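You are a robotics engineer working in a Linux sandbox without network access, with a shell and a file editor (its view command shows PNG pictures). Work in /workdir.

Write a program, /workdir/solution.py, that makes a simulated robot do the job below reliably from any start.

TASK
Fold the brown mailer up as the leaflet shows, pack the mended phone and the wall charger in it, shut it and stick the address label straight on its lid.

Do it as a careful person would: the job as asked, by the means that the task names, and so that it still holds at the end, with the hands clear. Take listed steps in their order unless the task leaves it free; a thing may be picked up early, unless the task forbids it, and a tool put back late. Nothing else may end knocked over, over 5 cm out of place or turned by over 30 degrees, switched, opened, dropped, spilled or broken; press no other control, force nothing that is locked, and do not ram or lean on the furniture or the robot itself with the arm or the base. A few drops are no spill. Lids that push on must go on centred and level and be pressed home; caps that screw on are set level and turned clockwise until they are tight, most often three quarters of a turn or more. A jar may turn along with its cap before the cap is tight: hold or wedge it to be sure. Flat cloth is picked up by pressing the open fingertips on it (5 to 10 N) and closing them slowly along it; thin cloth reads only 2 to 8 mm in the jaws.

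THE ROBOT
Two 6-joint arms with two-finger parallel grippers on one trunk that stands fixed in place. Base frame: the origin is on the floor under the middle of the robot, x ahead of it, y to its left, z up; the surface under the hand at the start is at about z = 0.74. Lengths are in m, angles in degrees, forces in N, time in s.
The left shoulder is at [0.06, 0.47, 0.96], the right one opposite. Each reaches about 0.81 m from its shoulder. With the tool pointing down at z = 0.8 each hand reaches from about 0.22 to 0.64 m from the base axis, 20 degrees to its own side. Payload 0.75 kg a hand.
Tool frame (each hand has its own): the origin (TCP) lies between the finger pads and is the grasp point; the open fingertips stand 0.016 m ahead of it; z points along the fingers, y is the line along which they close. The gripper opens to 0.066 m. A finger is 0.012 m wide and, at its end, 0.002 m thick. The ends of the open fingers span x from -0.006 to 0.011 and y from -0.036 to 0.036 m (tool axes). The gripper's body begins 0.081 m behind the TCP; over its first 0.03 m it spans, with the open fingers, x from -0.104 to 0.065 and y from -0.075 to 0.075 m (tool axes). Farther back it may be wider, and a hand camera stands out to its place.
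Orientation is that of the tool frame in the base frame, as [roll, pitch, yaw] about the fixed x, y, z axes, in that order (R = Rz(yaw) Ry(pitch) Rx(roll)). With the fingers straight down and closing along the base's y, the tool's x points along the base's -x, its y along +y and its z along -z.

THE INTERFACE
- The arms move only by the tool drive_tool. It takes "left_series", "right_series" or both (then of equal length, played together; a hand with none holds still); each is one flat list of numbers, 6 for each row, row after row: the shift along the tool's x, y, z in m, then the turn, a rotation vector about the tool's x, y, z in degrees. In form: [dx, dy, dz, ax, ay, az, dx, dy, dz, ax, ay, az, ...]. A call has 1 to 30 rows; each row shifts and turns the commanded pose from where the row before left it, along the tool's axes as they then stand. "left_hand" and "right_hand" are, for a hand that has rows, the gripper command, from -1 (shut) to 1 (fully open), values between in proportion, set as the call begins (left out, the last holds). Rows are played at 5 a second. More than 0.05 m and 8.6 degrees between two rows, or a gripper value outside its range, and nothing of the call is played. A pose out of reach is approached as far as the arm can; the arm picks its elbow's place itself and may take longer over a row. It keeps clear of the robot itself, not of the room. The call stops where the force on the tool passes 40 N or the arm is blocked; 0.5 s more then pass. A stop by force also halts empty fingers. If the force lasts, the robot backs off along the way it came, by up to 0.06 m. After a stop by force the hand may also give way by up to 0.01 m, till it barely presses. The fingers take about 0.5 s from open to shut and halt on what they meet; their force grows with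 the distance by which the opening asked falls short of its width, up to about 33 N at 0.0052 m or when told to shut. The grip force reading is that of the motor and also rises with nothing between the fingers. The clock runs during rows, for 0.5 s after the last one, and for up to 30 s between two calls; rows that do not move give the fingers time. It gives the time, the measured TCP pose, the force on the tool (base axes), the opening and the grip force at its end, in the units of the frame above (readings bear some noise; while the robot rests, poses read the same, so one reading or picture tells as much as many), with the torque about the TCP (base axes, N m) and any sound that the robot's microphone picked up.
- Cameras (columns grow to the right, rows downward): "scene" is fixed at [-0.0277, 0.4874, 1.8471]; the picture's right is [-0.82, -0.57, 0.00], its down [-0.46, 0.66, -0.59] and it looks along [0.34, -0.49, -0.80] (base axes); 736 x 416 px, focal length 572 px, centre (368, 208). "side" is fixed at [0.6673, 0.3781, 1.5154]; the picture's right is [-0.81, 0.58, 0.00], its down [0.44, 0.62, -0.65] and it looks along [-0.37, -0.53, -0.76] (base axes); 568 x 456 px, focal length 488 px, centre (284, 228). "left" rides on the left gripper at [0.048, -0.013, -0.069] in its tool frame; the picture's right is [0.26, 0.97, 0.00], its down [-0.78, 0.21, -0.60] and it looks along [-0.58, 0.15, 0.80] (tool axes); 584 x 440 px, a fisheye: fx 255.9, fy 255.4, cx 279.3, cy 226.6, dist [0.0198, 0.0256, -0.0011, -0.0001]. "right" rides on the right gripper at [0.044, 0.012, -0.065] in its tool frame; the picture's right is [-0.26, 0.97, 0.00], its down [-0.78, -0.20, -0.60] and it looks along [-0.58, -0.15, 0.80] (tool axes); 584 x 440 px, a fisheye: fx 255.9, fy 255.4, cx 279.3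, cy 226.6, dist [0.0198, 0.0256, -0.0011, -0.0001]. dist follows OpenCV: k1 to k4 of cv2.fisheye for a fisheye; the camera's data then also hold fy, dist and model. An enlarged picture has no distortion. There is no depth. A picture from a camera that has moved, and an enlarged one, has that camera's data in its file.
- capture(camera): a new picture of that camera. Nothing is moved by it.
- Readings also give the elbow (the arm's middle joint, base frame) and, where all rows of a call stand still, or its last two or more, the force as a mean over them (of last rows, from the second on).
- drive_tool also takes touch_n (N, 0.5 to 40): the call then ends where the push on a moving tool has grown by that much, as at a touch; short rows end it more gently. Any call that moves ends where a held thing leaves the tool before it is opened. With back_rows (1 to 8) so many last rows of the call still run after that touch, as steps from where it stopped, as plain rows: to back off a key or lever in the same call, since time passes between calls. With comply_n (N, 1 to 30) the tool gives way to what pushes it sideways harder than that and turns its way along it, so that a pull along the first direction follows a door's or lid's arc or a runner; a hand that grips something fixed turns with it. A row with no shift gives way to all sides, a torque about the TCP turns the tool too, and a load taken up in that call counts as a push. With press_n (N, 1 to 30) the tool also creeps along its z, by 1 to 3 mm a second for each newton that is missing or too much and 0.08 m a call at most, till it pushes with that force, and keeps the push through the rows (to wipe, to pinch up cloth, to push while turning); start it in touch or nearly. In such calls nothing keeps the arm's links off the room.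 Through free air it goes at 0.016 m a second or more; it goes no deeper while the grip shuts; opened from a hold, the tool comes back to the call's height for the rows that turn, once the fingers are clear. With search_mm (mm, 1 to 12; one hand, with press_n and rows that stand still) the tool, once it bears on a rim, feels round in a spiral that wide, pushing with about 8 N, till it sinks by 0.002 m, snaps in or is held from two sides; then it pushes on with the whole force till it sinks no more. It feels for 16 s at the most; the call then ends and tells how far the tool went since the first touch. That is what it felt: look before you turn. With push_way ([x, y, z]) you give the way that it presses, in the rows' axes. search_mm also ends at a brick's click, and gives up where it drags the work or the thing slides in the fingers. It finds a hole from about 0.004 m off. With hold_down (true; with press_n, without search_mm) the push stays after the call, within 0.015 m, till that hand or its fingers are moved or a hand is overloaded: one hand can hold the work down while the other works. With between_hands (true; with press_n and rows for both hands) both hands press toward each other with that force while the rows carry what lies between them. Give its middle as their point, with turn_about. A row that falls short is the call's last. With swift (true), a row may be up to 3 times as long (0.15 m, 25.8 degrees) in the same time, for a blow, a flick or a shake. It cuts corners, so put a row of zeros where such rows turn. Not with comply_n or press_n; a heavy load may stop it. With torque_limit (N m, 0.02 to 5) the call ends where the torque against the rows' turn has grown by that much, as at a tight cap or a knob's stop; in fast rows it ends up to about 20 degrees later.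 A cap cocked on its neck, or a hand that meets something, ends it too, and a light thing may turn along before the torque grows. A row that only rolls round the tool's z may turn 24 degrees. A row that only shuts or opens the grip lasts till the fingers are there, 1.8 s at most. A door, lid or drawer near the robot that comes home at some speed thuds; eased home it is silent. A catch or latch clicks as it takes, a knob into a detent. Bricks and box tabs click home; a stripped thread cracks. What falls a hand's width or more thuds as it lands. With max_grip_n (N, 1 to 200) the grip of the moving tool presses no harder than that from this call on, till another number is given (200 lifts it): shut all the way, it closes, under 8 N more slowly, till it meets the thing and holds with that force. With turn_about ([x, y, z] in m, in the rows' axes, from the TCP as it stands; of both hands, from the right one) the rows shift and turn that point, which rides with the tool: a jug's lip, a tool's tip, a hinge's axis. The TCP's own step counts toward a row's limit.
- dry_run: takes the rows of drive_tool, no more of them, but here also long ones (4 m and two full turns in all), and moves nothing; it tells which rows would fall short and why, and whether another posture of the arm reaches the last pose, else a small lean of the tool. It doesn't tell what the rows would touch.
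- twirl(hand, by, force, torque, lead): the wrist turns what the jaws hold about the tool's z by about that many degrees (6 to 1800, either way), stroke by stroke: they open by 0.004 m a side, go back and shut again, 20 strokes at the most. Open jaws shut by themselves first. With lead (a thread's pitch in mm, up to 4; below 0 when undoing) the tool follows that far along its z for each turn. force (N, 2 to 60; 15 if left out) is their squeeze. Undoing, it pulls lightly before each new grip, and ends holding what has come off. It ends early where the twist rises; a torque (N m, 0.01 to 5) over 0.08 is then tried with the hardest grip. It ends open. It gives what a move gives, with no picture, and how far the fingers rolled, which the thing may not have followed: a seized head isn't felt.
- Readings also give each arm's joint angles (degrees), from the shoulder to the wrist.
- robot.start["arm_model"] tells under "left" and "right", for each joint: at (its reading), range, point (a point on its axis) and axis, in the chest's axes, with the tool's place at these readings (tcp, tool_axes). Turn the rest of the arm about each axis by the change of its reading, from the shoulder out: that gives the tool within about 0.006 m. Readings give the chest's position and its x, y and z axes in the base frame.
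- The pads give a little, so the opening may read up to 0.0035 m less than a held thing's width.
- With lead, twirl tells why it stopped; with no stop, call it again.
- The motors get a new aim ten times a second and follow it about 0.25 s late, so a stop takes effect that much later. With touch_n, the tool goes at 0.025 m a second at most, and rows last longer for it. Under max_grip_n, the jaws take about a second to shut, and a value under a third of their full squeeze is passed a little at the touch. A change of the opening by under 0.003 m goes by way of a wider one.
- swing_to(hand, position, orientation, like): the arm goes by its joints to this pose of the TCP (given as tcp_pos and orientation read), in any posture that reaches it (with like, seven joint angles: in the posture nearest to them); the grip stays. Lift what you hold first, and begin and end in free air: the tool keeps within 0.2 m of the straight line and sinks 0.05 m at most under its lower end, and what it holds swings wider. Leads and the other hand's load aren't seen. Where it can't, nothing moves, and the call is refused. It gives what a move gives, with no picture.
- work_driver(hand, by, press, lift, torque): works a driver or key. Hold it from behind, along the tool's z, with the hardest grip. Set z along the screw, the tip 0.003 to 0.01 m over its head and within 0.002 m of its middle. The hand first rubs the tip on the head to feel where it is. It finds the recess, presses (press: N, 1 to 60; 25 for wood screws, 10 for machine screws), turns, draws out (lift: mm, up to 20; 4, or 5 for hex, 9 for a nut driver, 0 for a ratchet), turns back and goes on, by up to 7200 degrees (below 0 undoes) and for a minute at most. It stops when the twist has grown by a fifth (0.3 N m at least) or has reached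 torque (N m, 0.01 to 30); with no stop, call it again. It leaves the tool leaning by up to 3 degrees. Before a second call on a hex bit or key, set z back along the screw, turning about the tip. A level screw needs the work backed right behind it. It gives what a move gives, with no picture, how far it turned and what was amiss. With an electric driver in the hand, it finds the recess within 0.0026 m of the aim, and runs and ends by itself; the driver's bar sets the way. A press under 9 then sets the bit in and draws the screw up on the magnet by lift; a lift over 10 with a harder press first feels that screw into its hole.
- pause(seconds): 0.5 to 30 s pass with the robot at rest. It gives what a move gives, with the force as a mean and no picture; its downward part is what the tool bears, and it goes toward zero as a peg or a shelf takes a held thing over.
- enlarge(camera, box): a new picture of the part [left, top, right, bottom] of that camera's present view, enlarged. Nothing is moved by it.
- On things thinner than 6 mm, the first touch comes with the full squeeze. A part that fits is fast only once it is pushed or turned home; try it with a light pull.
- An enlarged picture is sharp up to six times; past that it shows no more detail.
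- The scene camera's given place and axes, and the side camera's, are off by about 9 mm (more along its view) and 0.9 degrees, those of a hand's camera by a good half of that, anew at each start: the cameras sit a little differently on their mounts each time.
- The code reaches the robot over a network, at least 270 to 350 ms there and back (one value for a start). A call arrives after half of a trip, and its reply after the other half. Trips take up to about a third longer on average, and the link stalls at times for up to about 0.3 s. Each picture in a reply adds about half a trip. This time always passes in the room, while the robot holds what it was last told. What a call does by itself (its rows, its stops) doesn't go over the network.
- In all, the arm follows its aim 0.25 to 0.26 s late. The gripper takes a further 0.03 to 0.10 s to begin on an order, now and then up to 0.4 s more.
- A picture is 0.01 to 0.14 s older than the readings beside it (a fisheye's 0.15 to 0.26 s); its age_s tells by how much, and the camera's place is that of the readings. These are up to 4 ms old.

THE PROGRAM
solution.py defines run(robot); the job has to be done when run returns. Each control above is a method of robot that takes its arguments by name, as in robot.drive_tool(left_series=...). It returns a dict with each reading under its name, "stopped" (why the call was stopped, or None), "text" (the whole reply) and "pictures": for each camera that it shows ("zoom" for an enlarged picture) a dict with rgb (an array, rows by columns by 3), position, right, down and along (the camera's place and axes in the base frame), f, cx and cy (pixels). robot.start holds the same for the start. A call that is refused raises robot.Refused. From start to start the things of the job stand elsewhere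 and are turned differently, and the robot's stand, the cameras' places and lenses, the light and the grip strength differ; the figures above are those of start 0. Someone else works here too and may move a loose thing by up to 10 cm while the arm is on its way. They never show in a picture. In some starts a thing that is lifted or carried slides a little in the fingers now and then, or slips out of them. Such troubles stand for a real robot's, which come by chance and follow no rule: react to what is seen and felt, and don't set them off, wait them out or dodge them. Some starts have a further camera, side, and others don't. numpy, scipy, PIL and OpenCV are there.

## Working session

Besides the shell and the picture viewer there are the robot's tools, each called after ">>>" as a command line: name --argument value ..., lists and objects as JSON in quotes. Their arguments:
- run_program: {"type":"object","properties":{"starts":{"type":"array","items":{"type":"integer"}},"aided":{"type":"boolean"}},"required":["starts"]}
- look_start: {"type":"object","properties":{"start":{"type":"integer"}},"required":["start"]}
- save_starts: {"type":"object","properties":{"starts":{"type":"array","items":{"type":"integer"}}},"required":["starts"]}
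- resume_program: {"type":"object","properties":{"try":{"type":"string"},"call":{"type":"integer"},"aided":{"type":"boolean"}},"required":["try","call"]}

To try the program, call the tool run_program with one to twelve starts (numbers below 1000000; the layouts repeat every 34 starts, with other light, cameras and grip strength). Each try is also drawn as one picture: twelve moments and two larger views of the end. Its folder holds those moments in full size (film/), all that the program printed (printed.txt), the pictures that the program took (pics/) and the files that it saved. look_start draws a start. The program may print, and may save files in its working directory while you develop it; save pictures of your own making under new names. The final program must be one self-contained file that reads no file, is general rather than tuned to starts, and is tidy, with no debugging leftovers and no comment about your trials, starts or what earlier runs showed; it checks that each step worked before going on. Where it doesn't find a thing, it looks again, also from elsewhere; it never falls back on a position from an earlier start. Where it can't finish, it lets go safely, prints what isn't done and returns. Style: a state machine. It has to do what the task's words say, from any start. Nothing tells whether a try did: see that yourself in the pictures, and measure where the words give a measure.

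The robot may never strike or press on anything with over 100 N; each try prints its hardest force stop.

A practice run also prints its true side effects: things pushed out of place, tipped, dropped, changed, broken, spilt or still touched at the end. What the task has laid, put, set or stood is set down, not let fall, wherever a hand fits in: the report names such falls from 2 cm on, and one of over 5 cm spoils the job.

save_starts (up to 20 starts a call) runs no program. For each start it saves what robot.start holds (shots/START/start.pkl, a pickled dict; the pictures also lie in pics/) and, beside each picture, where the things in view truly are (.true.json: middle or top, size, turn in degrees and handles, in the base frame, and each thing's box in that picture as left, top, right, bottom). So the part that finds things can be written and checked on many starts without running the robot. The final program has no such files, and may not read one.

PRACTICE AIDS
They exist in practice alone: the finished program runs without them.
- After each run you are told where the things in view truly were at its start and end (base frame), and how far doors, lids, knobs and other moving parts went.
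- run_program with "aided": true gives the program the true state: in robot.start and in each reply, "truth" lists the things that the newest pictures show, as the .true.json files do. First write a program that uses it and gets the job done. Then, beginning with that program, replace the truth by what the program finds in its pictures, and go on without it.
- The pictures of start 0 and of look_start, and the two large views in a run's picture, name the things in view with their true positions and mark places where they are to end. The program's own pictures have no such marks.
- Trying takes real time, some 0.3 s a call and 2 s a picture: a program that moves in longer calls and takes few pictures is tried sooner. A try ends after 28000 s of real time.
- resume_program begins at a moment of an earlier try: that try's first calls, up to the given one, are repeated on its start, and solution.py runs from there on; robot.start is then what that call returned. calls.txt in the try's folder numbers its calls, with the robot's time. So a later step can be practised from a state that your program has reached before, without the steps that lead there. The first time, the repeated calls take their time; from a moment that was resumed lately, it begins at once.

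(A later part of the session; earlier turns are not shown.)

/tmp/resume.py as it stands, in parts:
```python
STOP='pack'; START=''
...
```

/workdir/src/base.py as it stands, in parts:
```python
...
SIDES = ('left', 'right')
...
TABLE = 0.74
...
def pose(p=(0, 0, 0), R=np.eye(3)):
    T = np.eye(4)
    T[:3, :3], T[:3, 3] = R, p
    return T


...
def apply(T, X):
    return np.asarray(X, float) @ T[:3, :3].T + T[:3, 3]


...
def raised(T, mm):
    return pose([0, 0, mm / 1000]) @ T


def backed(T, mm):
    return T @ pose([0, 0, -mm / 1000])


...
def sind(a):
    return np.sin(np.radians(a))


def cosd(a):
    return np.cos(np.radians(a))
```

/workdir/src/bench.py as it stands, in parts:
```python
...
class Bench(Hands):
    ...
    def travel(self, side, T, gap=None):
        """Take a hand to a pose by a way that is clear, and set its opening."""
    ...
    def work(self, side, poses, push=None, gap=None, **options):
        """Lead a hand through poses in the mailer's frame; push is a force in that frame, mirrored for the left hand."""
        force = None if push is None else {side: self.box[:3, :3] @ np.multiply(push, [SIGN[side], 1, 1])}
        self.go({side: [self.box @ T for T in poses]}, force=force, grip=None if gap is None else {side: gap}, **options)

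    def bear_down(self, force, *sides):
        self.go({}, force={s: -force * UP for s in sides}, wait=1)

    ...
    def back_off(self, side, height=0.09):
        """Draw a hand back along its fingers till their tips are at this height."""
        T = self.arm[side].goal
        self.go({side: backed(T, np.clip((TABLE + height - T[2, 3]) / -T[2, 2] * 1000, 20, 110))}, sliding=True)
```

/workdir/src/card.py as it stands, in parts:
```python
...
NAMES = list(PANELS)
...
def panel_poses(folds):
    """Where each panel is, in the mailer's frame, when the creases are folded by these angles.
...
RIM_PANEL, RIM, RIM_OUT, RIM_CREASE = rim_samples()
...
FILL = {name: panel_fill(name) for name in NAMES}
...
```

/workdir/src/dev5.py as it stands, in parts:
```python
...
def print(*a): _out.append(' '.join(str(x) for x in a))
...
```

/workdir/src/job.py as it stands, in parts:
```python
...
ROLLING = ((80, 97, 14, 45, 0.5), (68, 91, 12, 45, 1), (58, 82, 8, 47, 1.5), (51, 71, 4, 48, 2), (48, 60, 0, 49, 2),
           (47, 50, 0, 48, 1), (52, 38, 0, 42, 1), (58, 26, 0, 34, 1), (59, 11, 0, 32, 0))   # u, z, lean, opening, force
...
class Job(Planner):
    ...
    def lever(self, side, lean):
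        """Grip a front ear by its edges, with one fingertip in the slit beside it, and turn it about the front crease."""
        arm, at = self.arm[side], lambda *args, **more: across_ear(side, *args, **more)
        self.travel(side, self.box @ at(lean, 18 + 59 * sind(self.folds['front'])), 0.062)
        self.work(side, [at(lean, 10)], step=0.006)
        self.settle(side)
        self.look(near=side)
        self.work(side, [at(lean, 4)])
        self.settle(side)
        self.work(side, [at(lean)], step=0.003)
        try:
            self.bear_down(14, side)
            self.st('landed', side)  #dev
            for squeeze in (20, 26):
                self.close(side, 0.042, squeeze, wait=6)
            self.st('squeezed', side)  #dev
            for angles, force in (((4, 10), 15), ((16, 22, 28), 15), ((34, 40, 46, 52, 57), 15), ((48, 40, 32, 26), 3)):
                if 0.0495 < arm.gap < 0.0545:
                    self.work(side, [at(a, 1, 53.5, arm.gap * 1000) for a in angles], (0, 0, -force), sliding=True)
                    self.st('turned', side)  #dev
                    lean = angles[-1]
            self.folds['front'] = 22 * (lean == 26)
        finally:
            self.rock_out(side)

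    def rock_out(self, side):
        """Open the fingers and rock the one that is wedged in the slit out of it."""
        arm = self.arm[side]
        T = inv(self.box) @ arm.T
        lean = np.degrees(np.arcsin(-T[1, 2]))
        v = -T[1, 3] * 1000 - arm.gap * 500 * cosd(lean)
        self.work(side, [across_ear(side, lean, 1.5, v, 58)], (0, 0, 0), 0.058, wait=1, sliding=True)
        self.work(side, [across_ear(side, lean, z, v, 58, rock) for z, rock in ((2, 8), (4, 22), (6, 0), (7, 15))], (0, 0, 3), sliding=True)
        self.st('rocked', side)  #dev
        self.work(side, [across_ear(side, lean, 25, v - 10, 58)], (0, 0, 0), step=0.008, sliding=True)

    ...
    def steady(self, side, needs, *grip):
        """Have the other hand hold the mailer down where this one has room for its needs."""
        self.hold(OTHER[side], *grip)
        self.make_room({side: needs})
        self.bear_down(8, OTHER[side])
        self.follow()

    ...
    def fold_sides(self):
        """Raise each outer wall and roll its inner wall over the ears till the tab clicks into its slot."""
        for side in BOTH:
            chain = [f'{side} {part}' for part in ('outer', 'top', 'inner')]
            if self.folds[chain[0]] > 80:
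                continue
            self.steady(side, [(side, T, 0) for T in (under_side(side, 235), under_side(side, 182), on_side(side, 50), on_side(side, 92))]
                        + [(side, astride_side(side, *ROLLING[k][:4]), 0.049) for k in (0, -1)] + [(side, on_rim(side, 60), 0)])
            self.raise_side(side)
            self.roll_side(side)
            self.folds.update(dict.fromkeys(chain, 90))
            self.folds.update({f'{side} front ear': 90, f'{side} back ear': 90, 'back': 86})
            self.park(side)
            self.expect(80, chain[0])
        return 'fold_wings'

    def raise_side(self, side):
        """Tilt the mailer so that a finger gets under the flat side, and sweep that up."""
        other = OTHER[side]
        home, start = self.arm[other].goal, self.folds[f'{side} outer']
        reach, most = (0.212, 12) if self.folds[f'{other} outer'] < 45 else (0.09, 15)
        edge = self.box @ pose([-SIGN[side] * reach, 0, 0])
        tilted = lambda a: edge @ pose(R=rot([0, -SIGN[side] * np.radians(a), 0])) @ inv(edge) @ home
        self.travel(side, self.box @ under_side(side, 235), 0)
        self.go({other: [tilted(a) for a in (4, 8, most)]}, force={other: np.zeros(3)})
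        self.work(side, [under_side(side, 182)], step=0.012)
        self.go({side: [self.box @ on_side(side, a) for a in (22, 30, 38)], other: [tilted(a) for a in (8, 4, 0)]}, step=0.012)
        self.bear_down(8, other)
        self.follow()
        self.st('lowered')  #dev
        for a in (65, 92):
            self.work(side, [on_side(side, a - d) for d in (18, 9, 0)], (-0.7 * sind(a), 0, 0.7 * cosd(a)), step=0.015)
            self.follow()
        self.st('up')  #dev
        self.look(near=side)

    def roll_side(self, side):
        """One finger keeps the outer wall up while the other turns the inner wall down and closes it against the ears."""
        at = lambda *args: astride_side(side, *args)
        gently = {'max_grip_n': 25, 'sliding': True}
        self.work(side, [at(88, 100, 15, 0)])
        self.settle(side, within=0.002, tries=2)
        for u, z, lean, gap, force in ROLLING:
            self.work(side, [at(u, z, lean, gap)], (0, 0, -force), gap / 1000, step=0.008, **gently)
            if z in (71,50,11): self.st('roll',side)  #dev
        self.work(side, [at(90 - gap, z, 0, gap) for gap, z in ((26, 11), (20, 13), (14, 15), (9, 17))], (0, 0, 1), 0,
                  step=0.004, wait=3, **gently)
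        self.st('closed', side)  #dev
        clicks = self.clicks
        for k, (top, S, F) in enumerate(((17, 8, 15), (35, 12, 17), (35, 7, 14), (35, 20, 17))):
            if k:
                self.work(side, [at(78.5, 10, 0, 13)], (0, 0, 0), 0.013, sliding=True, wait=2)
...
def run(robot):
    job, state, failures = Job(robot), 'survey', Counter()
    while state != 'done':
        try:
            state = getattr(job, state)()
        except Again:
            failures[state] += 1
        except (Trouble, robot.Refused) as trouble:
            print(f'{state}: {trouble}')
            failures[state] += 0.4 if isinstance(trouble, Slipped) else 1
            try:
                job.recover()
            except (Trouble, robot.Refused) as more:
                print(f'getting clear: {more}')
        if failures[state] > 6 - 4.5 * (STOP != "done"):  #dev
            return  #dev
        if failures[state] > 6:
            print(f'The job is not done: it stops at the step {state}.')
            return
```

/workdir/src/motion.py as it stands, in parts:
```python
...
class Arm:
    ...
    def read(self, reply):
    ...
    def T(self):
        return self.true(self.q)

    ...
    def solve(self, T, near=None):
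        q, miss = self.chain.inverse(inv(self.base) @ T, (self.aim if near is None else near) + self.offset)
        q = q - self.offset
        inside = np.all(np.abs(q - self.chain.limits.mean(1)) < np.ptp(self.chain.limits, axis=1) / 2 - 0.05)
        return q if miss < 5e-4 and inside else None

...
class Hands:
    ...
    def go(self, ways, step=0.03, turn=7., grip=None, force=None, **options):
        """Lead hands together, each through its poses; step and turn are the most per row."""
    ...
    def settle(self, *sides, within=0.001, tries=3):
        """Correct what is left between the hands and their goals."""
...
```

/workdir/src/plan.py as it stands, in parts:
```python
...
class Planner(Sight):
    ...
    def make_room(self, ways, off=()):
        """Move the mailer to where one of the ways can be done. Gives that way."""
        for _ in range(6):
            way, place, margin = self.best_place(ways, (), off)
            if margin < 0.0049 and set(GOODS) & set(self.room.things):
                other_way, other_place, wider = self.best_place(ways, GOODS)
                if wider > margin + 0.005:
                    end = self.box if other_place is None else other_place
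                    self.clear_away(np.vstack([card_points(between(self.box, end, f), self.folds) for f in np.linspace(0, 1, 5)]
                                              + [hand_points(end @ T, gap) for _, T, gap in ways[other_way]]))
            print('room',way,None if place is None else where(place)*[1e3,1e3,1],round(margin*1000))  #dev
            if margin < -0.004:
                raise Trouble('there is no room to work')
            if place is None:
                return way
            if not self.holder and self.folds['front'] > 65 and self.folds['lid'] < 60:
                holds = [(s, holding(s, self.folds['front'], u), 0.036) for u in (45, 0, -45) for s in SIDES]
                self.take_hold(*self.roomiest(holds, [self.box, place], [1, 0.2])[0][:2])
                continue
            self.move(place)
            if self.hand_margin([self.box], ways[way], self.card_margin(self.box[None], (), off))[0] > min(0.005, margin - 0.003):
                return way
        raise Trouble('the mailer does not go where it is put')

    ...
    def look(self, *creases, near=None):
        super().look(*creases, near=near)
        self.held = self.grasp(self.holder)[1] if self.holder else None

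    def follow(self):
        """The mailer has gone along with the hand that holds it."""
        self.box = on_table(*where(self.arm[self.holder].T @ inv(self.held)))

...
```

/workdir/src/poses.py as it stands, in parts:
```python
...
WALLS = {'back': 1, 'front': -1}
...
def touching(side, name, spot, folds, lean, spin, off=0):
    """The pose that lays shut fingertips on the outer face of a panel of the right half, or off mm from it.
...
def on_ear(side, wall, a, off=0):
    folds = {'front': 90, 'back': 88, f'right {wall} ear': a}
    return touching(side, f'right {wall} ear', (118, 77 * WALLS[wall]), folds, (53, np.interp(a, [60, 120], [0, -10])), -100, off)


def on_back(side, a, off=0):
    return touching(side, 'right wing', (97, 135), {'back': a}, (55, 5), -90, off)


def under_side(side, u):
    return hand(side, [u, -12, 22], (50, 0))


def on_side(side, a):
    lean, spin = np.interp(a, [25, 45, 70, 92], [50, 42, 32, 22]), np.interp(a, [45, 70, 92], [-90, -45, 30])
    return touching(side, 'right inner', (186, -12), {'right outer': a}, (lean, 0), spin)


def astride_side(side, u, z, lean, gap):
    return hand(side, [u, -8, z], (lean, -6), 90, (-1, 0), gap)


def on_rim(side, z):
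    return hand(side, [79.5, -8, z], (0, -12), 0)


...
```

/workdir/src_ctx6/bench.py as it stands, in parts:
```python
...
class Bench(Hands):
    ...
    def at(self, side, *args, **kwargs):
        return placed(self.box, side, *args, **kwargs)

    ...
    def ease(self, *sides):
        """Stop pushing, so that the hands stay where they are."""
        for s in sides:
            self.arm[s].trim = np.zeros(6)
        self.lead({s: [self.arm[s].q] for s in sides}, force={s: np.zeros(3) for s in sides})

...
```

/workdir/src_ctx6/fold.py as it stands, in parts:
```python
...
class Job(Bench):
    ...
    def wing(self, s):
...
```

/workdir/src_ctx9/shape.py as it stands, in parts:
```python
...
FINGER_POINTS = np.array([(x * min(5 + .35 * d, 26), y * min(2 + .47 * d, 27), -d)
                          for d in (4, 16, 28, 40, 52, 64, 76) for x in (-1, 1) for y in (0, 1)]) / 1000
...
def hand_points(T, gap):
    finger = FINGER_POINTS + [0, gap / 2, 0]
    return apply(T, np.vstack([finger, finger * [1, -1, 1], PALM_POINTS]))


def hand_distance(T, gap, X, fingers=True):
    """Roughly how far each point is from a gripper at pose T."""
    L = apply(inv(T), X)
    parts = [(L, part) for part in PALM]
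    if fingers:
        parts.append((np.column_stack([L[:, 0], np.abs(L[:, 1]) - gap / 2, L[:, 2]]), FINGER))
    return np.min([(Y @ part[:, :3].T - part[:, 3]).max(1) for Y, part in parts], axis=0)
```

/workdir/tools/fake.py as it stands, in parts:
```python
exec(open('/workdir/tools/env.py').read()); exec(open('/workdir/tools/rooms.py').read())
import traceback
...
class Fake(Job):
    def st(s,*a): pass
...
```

```bash
cd /workdir && for k in 12 3 20; do echo "--- $k"; sed -n '/fold_ears/,$p' runs/080_start$k/out.txt | cut -c1-150 | head -48; done
```

```text
--- 12
== #283 t394 fold_ears
room right [325. -80. -85.] 16
  #292 look box(-1,-8,0) back=77 front=89
room right [325. -80. -85.] 16
  #300 look box(-2,1,-0) 
  #307 look front=82
  #318 look back=74 front=90 lid=0
room left [312.5 -80.  -75. ] 16
 #328 20 F1.3 l -116,47,29 e(3,-3,2) g0.0/26 Lbear=20 back=93
 #331 50 F2.5 l -110,40,32 e(0,9,4) g0.0/26 box(-2,-2,1,t3) Lbear=26 back=96 front=94
 #332 90 F2.6 l -92,47,32 e(-4,27,4) g0.0/26 box(-3,-3,2,t6) front=97
 #333 130 F1.9 l -81,55,25 e(-12,33,-3) g0.0/26 box(-1,-1,-0,t1) Lwing=2 back=98 front=92
 #334 160 F0.5 l -76,62,24 e(-15,33,-4) g0.0/25 box(2,1,-3) 
  #338 look box(-6,-6,2) Lbear=12 Lwing=-1 back=80
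  !! [('fold_ears', 1687), ('expect', 1528)] 
fold_ears: the left back ear stands at 12 degrees
  #347 look front=82
== #347 t477 fold_ears
room right None 16
  #356 look back=77 front=89
room left [312.5 -80.  -75. ] 16
  #362 look box(-0,-2,0) 
 #367 20 F1.3 l -117,46,27 e(2,-5,-0) g0.0/26 Lbear=28 back=86
 #368 50 F0.9 l -108,28,30 e(2,-3,2) g0.0/26 Lbear=57 back=89
 #369 90 F0.9 l -89,20,27 e(-0,0,-1) g0.0/26 Lbear=90
 #370 130 F0.9 l -69,25,27 e(-2,1,-1) g0.0/26 Lbear=128 back=86
 #371 160 F0.8 l -59,35,25 e(-2,1,-2) g0.0/26 Lbear=146 back=70
  #375 look Lbear=74
room left [362.5 -80.  -90. ] 16
route 19 -3
  #383 look box(-2,-1,1) 
 #387 20 F1.4 l -122,-47,29 e(-2,3,2) g0.0/26 Lfear=19
 #388 50 F1.4 l -111,-30,29 e(-1,-1,2) g0.0/26 Lfear=46
 #389 90 F1.3 l -89,-19,28 e(-0,-1,1) g0.0/25 Lfear=87
 #390 130 F1.0 l -68,-27,28 e(0,-5,1) g0.0/26 Lfear=139
 #391 160 F0.8 l -60,-29,28 e(-1,-2,1) g0.0/26 Lfear=152
  #396 look Lfear=80
room left [ 375. -120.  -75.] 16
  #403 look box(-2,-2,1) 
  #412 look Lwing=2 back=80
room left [ 387.5 -120.   -90. ] 16
  #420 look box(-1,-3,1) back=77
  #428 look front=82
  #439 look box(0,-2,0) back=75 front=89
room right None 16
 #444 20 F1.4 r 119,47,28 e(-0,-2,1) g0.0/26 back=88 Rbear=19
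 #445 50 F1.2 r 109,29,29 e(-1,-2,1) g0.0/26 back=93 Rbear=51
 #446 90 F1.4 r 91,23,30 e(2,4,2) g0.0/26 Rbear=84 Rwing=2
--- 3
== #312 t447 fold_ears
room right [375.  60. -90.] 16
  #323 look box(1,-5,-0) back=78 front=90
room right [362.5  60.  -90. ] 16
  #330 look box(-0,3,0) 
  #338 look front=82
  #349 look back=75 front=90
  #357 look front=82
aside phone [   0.6   -0.2 -180. ] 0.10259333685218391 0.013058722677782977
== #380 t544 fold_ears
room right None 16
  #391 look box(-2,-1,0) front=89
room left [350.  -0. -90.] 16
  #398 look box(-0,-2,1) 
route 10 -1
 #403 20 F1.3 l -118,46,26 e(1,-3,-1) g0.0/25 Lbear=24 back=89
 #404 50 F1.1 l -109,29,28 e(1,-2,0) g0.0/26 Lbear=53
 #405 90 F1.2 l -90,21,28 e(-1,2,0) g0.0/26 Lbear=87 back=92
 #407 130 F1.9 l -79,31,27 e(-10,9,-1) g0.0/26 box(3,4,-4) Lbear=96 Lwing=10
 #408 160 F1.9 l -74,39,27 e(-12,12,-0) g0.0/26 box(7,6,-8) Lwing=13
  #413 look box(-4,-4,0) Lbear=54 Lwing=1 back=82
  !! [('fold_ears', 1687), ('expect', 1528)] 
fold_ears: the left back ear stands at 54 degrees
  #423 look front=82
== #423 t600 end {'Lbear': 54, 'Lwing': 1, 'back': 81, 'Louter': 0, 'Ltop': -1, 'Rbear': -10, 'lid': 7, 'Rwing': -1, 'Linner': 1, 'Router': 0, 'Rtop':
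--- 20
== #262 t395 fold_ears
room right [ 337.5 -100.   -90. ] 16
  #272 look box(1,-7,0) back=79 front=90
room right [ 337.5 -100.   -90. ] 16
  #278 look box(1,-4,-1) 
  #284 look front=82
  #293 look box(-0,2,-0) back=76 front=90
room left [337.5 -40.  -75. ] 16
  #299 look box(2,1,0) 
 #304 20 F1.3 l -116,46,28 e(3,-3,1) g0.0/26 Lbear=24 back=90
 #305 50 F1.1 l -108,31,28 e(2,0,1) g0.0/26 Lbear=50 back=93
 #306 90 F1.2 l -91,23,28 e(-2,4,-0) g0.0/26 Lbear=83 Lwing=2
 #307 130 F1.4 l -80,33,27 e(-7,16,-1) g0.0/25 box(5,4,-6) Lbear=91 Lwing=15
 #308 160 F0.7 l -69,47,28 e(-8,20,1) g0.0/26 box(10,6,-11) Lbear=97 Lwing=19 back=89 front=92
  #312 look box(-3,-5,-0) Lbear=51 Lwing=6 back=82 front=89
  !! [('fold_ears', 1687), ('expect', 1528)] 
fold_ears: the left back ear stands at 51 degrees
  #320 look front=82
== #320 t478 fold_ears
room right None 16
  #327 look back=79 front=90
room left None 13
 #332 90 F1.4 l -87,19,29 e(1,-2,1) g0.0/26 Lbear=90
 #333 130 F1.3 l -67,25,28 e(0,1,1) g0.0/26 Lbear=121 back=76
 #334 160 F1.1 l -58,36,28 e(-1,2,0) g0.0/26 Lbear=143 back=67
  #338 look Lbear=73
  !! [('fold_ears', 1687), ('expect', 1528)] 
fold_ears: the left back ear stands at 73 degrees
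  #346 look front=82
== #346 t521 end {'Rinner': 0, 'Rtop': 0, 'Router': 0, 'Rbear': -12, 'Rfear': -11, 'Louter': 0, 'Rwing': 1, 'Ltop': 0, 'Lfear': -11, 'Linner': 1, 'Lbe
```

```bash
cd /workdir && export OMP_NUM_THREADS=1 && cat > /tmp/e1.py <<'E'
exec(open('/workdir/tools/env.py').read())
def ear_pose(a,z,lean,spin,u=120,wall=1):
    folds={'front':90,'back':88,'right back ear':a}
    return touching('right','right back ear',(u,51.5+z),folds,lean,spin)
def clear(T,a,back,lid=0):
    folds={'front':90,'back':back,'lid':lid,'right back ear':a}
    P=panel_poses(folds)
    X=np.vstack([apply(P[n],np.vstack([FILL[n],RIM[RIM_PANEL==NAMES.index(n)]])) for n in('lid','right wing','tuck')])
    Y=np.vstack([apply(P[n],FILL[n]) for n in('front','right front ear')])
    H=hand_points(T,0)
    return hand_distance(T,0,X).min()*1000,hand_distance(T,0,Y).min()*1000,H[2*len(FINGER_POINTS):,2].min()*1000
for name,f in {
 'now':lambda a:(25.5,(53,np.interp(a,[60,120],[0,-10])),-100,118),
 'old':lambda a:(20.5,(50,0),-90,122),
 'A':lambda a:(np.interp(a,[0,90],[19,28]),(50,np.interp(a,[0,60,140],[0,-18,-30])),-90,121),
 'B':lambda a:(np.interp(a,[0,90],[19,28]),(50,np.interp(a,[0,60,140],[0,-18,-30])),-80,121),
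 'C':lambda a:(np.interp(a,[0,90],[19,28]),(50,np.interp(a,[0,60,140],[0,-18,-30])),-100,121),
 'D':lambda a:(np.interp(a,[0,90],[19,28]),(50,np.interp(a,[0,60,140],[0,-18,-30])),-110,121),
 }.items():
    print(name)
    for a in (-12,0,20,45,70,90,110,130,150,165):
        z,lean,spin,u=f(a); T=ear_pose(a,z,lean,spin,u)
        print('  ',a,(T[:3,3]*1000).round(),np.round(clear(T,a,93 if a<100 else 85,5)),np.round(clear(pose([0,.01,0])@T,a,93 if a<100 else 85,5))[0])
E
python3 /tmp/e1.py
```

```text
now
   -12 [113.  77.  26.] [18. 63. 14.] 17.0
   0 [118.  66.  26.] [18. 62. 14.] 21.0
   20 [119.  49.  27.] [17. 63. 15.] 17.0
   45 [112.  33.  27.] [12. 59. 16.] 12.0
   70 [101.  23.  28.] [ 4. 48. 16.] 3.0
   90 [88. 19. 28.] [-5. 36. 16.] -6.0
   110 [77. 20. 28.] [ 8. 24. 17.] -1.0
   130 [68. 24. 28.] [ 7. 15. 17.] -0.0
   150 [59. 31. 28.] [ 2. 10. 17.] -6.0
   165 [56. 34. 27.] [-0. 12. 17.] -7.0
old
   -12 [118.  77.  21.] [ 8. 68. 18.] 16.0
   0 [122.  67.  21.] [12. 62. 18.] 12.0
   20 [123.  48.  22.] [13. 63. 19.] 13.0
   45 [115.  30.  23.] [ 7. 58. 19.] 7.0
   70 [102.  19.  23.] [-3. 47. 20.] -3.0
   90 [88. 15. 23.] [-1. 37. 20.] -10.0
   110 [76. 16. 23.] [ 8. 28. 20.] 8.0
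   130 [65. 20. 23.] [ 1. 20. 20.] 1.0
   150 [57. 27. 23.] [-4. 19. 20.] -4.0
   165 [53. 30. 23.] [-7. 21. 20.] -7.0
A
   -12 [116.  78.  19.] [ 8. 69. 16.] 16.0
   0 [121.  68.  20.] [10. 60. 17.] 10.0
   20 [122.  50.  22.] [12. 56. 17.] 12.0
   45 [115.  32.  26.] [11. 47. 17.] 10.0
   70 [101.  20.  28.] [21. 36. 19.] 11.0
   90 [88. 16. 31.] [20. 25. 20.] 15.0
   110 [76. 17. 31.] [19. 15. 20.] 16.0
   130 [65. 22. 30.] [12.  3. 20.] 9.0
   150 [56. 30. 30.] [ 4. -1. 20.] 0.0
   165 [52. 38. 30.] [-2.  4. 19.] -3.0
B
   -12 [116.  80.  19.] [ 9. 62. 12.] 10.0
   0 [121.  68.  20.] [11. 60. 13.] 13.0
   20 [122.  50.  22.] [12. 56. 15.] 12.0
   45 [115.  31.  26.] [16. 44. 18.] 15.0
   70 [101.  20.  28.] [26. 29. 21.] 18.0
   90 [88. 16. 31.] [21. 23. 24.] 18.0
   110 [77. 17. 31.] [19. 15. 24.] 16.0
   130 [65. 22. 30.] [12.  3. 25.] 9.0
   150 [56. 30. 30.] [ 4. -1. 25.] 1.0
   165 [52. 38. 30.] [-2.  0. 24.] -3.0
C
   -12 [117.  76.  19.] [18. 64. 14.] 16.0
   0 [121.  65.  20.] [15. 60. 14.] 21.0
   20 [122.  50.  22.] [12. 56. 17.] 11.0
   45 [116.  32.  25.] [11. 47. 20.] 10.0
   70 [102.  20.  28.] [12. 36. 20.] 5.0
   90 [88. 16. 31.] [19. 26. 20.] 10.0
   110 [76. 18. 31.] [18. 14. 19.] 17.0
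   130 [65. 22. 30.] [12.  3. 17.] 9.0
   150 [56. 30. 30.] [ 4. -1. 17.] 3.0
   165 [52. 38. 30.] [ 1.  5. 16.] -3.0
D
   -12 [117.  77.  19.] [10. 57. 15.] 13.0
   0 [121.  66.  20.] [15. 60. 16.] 13.0
   20 [122.  49.  22.] [12. 56. 17.] 16.0
   45 [115.  31.  26.] [11. 47. 19.] 10.0
   70 [102.  20.  28.] [ 8. 36. 21.] 5.0
   90 [89. 16. 31.] [ 5. 24. 24.] -1.0
   110 [75. 18. 30.] [22. 14. 22.] 14.0
   130 [65. 22. 30.] [15.  3. 19.] 11.0
   150 [56. 30. 30.] [ 7. -1. 18.] 4.0
   165 [52. 38. 30.] [ 2. -1. 18.] 1.0
```

```bash
cd /workdir && export OMP_NUM_THREADS=1 && cat > /tmp/e2.py <<'E'
exec(open('/tmp/e1.py').read().split('for name,f in')[0])
def cl(T,a):
    out=[]
    for back,lid in ((93,5),(80,0)) if a<110 else ((86,5),(72,0)):
        folds={'front':90,'back':back,'lid':lid,'right back ear':a}
        P=panel_poses(folds)
        X=np.vstack([apply(P[n],np.vstack([FILL[n],RIM[RIM_PANEL==NAMES.index(n)]])) for n in('lid','right wing','front','right front ear')])
        out+=[hand_distance(T,0,X).min()]
    out.append(hand_points(T,0)[2*len(FINGER_POINTS):,2].min()-.003)
    return min(out)*1000
for a in (-12,20,45,70,90,110,130,150,165):
    res=[]
    for z in ((18,) if a<50 else (24,32,40)):
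      for lu in (35,42,47,52,57):
        for lv in (10,0,-10,-18,-26,-34):
            for spin in (-120,-105,-90,-75,-60):
                T=ear_pose(a,z,(lu,lv),spin,120)
                res.append((round(min(cl(T,a),cl(pose([0,.006,0])@T,a)+2)),z,lu,lv,spin))
    res.sort(reverse=True); print(a,res[:7])
E
time python3 /tmp/e2.py
```

```text
-12 [(10, 18, 47, 10, -105), (9, 18, 52, -10, -60), (9, 18, 52, -18, -60), (9, 18, 47, 0, -120), (8, 18, 52, 10, -105), (8, 18, 52, 0, -60), (8, 18, 52, 0, -90)]
20 [(18, 18, 42, -34, -60), (17, 18, 47, -18, -60), (17, 18, 47, -26, -60), (17, 18, 47, -26, -75), (16, 18, 42, -26, -60), (15, 18, 47, 0, -60), (15, 18, 47, -10, -60)]
45 [(23, 18, 42, -26, -75), (22, 18, 47, -10, -60), (22, 18, 42, -26, -60), (20, 18, 47, -18, -60), (20, 18, 42, -34, -60), (19, 18, 42, -34, -75), (19, 18, 42, -34, -90)]
70 [(25, 40, 52, -34, -90), (25, 32, 47, -34, -90), (24, 40, 57, -26, -60), (24, 40, 57, -26, -75), (24, 40, 47, -34, -90), (24, 40, 42, -34, -90), (24, 40, 35, -34, -90)]
90 [(25, 40, 35, -34, -90), (24, 40, 42, -34, -90), (24, 40, 42, -34, -105), (24, 40, 35, -34, -105), (23, 40, 52, -34, -90), (23, 40, 47, -34, -90), (23, 40, 47, -34, -105)]
110 [(24, 40, 42, -26, -90), (24, 40, 35, -26, -90), (23, 40, 42, -26, -105), (23, 40, 35, -26, -105), (22, 40, 47, -26, -75), (22, 40, 47, -26, -90), (22, 40, 42, -26, -75)]
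130 [(17, 40, 35, -26, -90), (16, 40, 35, -26, -105), (15, 40, 42, -26, -90), (15, 40, 42, -26, -105), (14, 40, 57, -18, -90), (14, 40, 42, -26, -75), (14, 40, 35, -26, -75)]
150 [(10, 40, 35, -26, -75), (9, 40, 57, -26, -90), (9, 40, 35, -26, -90), (9, 40, 35, -26, -105), (9, 40, 35, -34, -120), (8, 40, 52, -26, -90), (8, 40, 42, -26, -90)]
165 [(7, 40, 35, -34, -120), (6, 40, 57, -34, -90), (6, 40, 52, -34, -90), (6, 40, 47, -34, -90), (6, 40, 42, -34, -90), (6, 40, 35, -26, -90), (6, 40, 35, -26, -105)]
real	0m10.725s
user	0m10.610s
sys	0m0.068s
```

```bash
cd /workdir && cp -r src src_ctx10 && python3 - <<'E'
import re
def sub(f,a,b,n=1):
    s=open(f).read(); assert s.count(a)>=1,(f,a); open(f,'w').write(s.replace(a,b) if n==0 else s.replace(a,b,n))
sub('src/poses.py','''    folds = {'front': 90, 'back': 88, f'right {wall} ear': a}
    return touching(side, f'right {wall} ear', (118, 77 * WALLS[wall]), folds, (53, np.interp(a, [60, 120], [0, -10])), -100, off)
''','''    """Shut fingers behind an ear. At a back ear they begin low, lest the wall lean in, and lean away from the lid's wing."""
    folds = {'front': 90, 'back': np.interp(a, [100, 160], [88, 74]), f'right {wall} ear': a}
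    if wall == 'front':
        return touching(side, 'right front ear', (118, -77), folds, (53, np.interp(a, [60, 120], [0, -10])), -100, off)
    lean = np.interp(a, [0, 130], [50, 40]), np.interp(a, [-10, 30, 90], [0, -18, -27])
    return touching(side, 'right back ear', (120, np.interp(a, [30, 110], [70, 84])), folds, lean, -88, off)
''')
sub('src/poses.py','''def on_rim(''','''def on_roof(side, outer, top, inner, off=0):
    """The open hand's inner finger on an inner wall that is bent over already."""
    tip = apply(panel_poses({'right outer': outer, 'right top': top, 'right inner': inner})['right inner'], [0.186, 0, -off / 1000])
    return astride_side(side, tip[0] * 1000, tip[2] * 1000, 16, 48)


def on_rim(''')
sub('src/job.py','((34, 40, 46, 52, 57), 15), ((48','((34, 40, 46), 15), ((51, 56), 11), ((48')
sub('src/job.py','''            self.steady(side, [(side, T, 0) for T in (under_side(side, 235), under_side(side, 182), on_side(side, 50), on_side(side, 92))]
                        + [(side, astride_side(side, *ROLLING[k][:4]), 0.049) for k in (0, -1)] + [(side, on_rim(side, 60), 0)])
            self.raise_side(side)
            self.roll_side(side)
''','''            outer, top, inner = (self.folds[crease] for crease in chain)
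            rolling = [(side, astride_side(side, *ROLLING[k][:4]), 0.049) for k in (0, -1)] + [(side, on_rim(side, 60), 0)]
            if top + inner > 45:
                self.steady(side, rolling + [(side, on_roof(side, outer, top, inner, 15), 0.048)])
                self.travel(side, self.box @ on_roof(side, outer, top, inner, 15), 0.048)
                self.settle(side, within=0.002, tries=2)
                self.work(side, [on_roof(side, a, top, inner, -3) for a in np.linspace(outer, 86, 5)], (-0.5, 0, -0.5), step=0.008, sliding=True)
                self.st('roof', side)  #dev
                self.roll_side(side, ROLLING[4:])
            else:
                first = [under_side(side, 235), under_side(side, 182)] if outer < 22 else [on_side(side, outer, 25)]
                self.steady(side, rolling + [(side, T, 0) for T in first + [on_side(side, 50), on_side(side, 92)]])
                self.travel(side, self.box @ first[0], 0)
                self.raise_side(side)
                self.roll_side(side, ROLLING)
''')
sub('src/job.py','''        self.travel(side, self.box @ under_side(side, 235), 0)
        self.go({other: [tilted(a) for a in (4, 8, most)]}, force={other: np.zeros(3)})
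        self.work(side, [under_side(side, 182)], step=0.012)
        self.go({side: [self.box @ on_side(side, a) for a in (22, 30, 38)], other: [tilted(a) for a in (8, 4, 0)]}, step=0.012)
        self.bear_down(8, other)
        self.follow()
        self.st('lowered')  #dev
        for a in (65, 92):
            self.work(side, [on_side(side, a - d) for d in (18, 9, 0)], (-0.7 * sind(a), 0, 0.7 * cosd(a)), step=0.015)
            self.follow()
        self.st('up')  #dev
        self.look(near=side)

    def roll_side(self, side):
''','''        if start < 22:
            self.go({other: [tilted(a) for a in (4, 8, most)]}, force={other: np.zeros(3)})
            self.work(side, [under_side(side, 182)], step=0.012)
            self.go({side: [self.box @ on_side(side, a) for a in (22, 30, 38)], other: [tilted(a) for a in (8, 4, 0)]}, step=0.012)
            self.bear_down(8, other)
            self.follow()
            start = 38
        self.st('lowered')  #dev
        for a in (max(start, 65), 92):
            self.work(side, [on_side(side, x) for x in np.linspace(start, a, 4)], (-0.7 * sind(a), 0, 0.7 * cosd(a)), step=0.015)
            self.follow()
            start = a
        self.st('up')  #dev
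        self.folds[f'{side} outer'] = 88
        self.look(near=side)
        self.work(side, [astride_side(side, 88, 100, 15, 0)])
        self.settle(side, within=0.002, tries=2)

    def roll_side(self, side, stages):
''')
sub('src/job.py','''        self.work(side, [at(88, 100, 15, 0)])
        self.settle(side, within=0.002, tries=2)
        for u, z, lean, gap, force in ROLLING:
''','''        for u, z, lean, gap, force in stages:
''')
sub('src/poses.py','def on_side(side, a):','def on_side(side, a, off=0):')
sub('src/poses.py',"{'right outer': a}, (lean, 0), spin)","{'right outer': a}, (lean, 0), spin, off)")
sub('src/plan.py',"for u in (45, 0, -45) for s in SIDES]","for u in (45, 0, -45) for s in SIDES\n                         if not 15 < self.folds[f'{s} outer'] < 80]")
sub('src/bench.py','''        T = self.arm[side].goal
        self.go({side: backed(T, np.clip((TABLE + height - T[2, 3]) / -T[2, 2] * 1000, 20, 110))}, sliding=True)
''','''        arm = self.arm[side]
        T = arm.goal
        far = np.clip((TABLE + height - T[2, 3]) / -T[2, 2] * 1000, 20, 110)
        ends = [raised(backed(T, f * far), (f - 1) * far * T[2, 2]) for f in (1, 0.6, 0.3, 0)]
        self.go({side: next((end for end in ends if arm.solve(end) is not None and arm.ease(end[None])[0] > 0), raised(T, 25))}, sliding=True)
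''')
sub('src/job.py','6 - 4.5 * (STOP != "done")','6 - 3.5 * (STOP != "done")')
E
export OMP_NUM_THREADS=1; cat tools/fake.py | head -40; sh mk.sh truth none; (END=stick_label HM=.008 timeout 500 python3 tools/fake.py 12 0 2>&1 | tail -30 | cut -c1-200)
```

```text
exec(open('/workdir/tools/env.py').read()); exec(open('/workdir/tools/rooms.py').read())
import traceback
V='-v' in sys.argv
_print=print
def print(*a):
    if V: _print('   ',*a)
    elif a[0] in('aside',): G.notes.append('aside '+a[1])
    elif a[0]=='route': G.notes.append(f'r{a[1]}/{a[2]}')
    elif a[0]=='room' and 'crease_front' in callers(): G.notes.append(f'{a[1]}{(where(G.box) if a[2] is None else a[2])[2]:.0f}/{a[3]}')
    elif a[0]=='room' and a[3]<4: G.notes.append(f'{G.state}:m{a[3]}')
def callers(): return [f.name for f in traceback.extract_stack()]
class Fake(Job):
    def st(s,*a): pass
    def look(s,*a,**k): s.held=s.grasp(s.holder)[1] if s.holder else None
    def find(s,n,**k): return s.room.things[n]
    def label_in_hand(s,g): return np.eye(4)
    def check_label(s): pass
    def check_packed(s,*a): pass
    def let_go(s):
        if s.holder: s.folds['front']=50 if 'crease_back'==callers()[-3] else 82
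        Job.let_go(s)
    def fetch(s,n): s.notes.append('fetch '+n); Job.fetch(s,n)
    def close(s,side,gap,most=200,wait=2):
        c=callers(); a=s.arm[side]; a.grip=gap; a.load=None
        if gap==0: gap=SIZES[s.cur][1] if 'pick' in c else .002
        if 'lever' in c and gap==.042: gap=.0517
        a.gap=gap; s.rows+=wait+3; return gap
    def pick(s,n,l): s.cur=n; Job.pick(s,n,l)
    def lead(s,aims,grip=None,force=None,free=False,wait=0,sliding=False,**o):
        n=max(map(len,aims.values())); s.rows+=n+wait+4; c=callers()
        for h,g in (grip or {}).items():
            if g!=s.arm[h].grip: s.arm[h].gap=g
            s.arm[h].grip=g
        for h,f in (force or {}).items(): s.arm[h].force=np.array(f,float)
        for i in range(n):
            for h,p in aims.items(): s.arm[h].q=s.arm[h].aim=p[i]
            for h in aims:
                a=s.arm[h]; b=s.arm[OTHER[h]]; P=hand_points(a.T,a.gap); C=hand_points(a.true(a.drive(a.q,a.force)+SAG*a.chain.weight(a.q)),a.gap)
                m={'stand':np.maximum(C[:,0]-.179,C[:,2]-.86).min(),'obst':s.room.clearance(P,['label']*('take_label' in c or 'stick_label' in c)+([s.cur] if 'pick' in c else [])+list(GOODS)*('fetch' in c)).min(),
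                   'hands':hand_distance(b.T,b.gap,P).min()-float(os.environ.get('HM',.004)),'table':P[56:,2].min()-TABLE-.005,'ease':a.ease(a.T[None])[0]/1000}
12 756s cpu45 ['right-85/16', 'aside phone'] {'fold_sides/roll_side:r:hands': -5, 'fold_sides/bear_down:r:hands': -5, 'fold_sides/relax:r:hands': -5, 'fold_sides/roll_side:l:hands': -5, 'fold_sides/be
0 768s cpu42 ['right-90/16', 'aside phone', 'r14/-2'] {'fold_sides/roll_side:r:hands': -5, 'fold_sides/bear_down:r:hands': -5, 'fold_sides/relax:r:hands': -5, 'fold_sides/roll_side:l:hands': -5, 'fold
```

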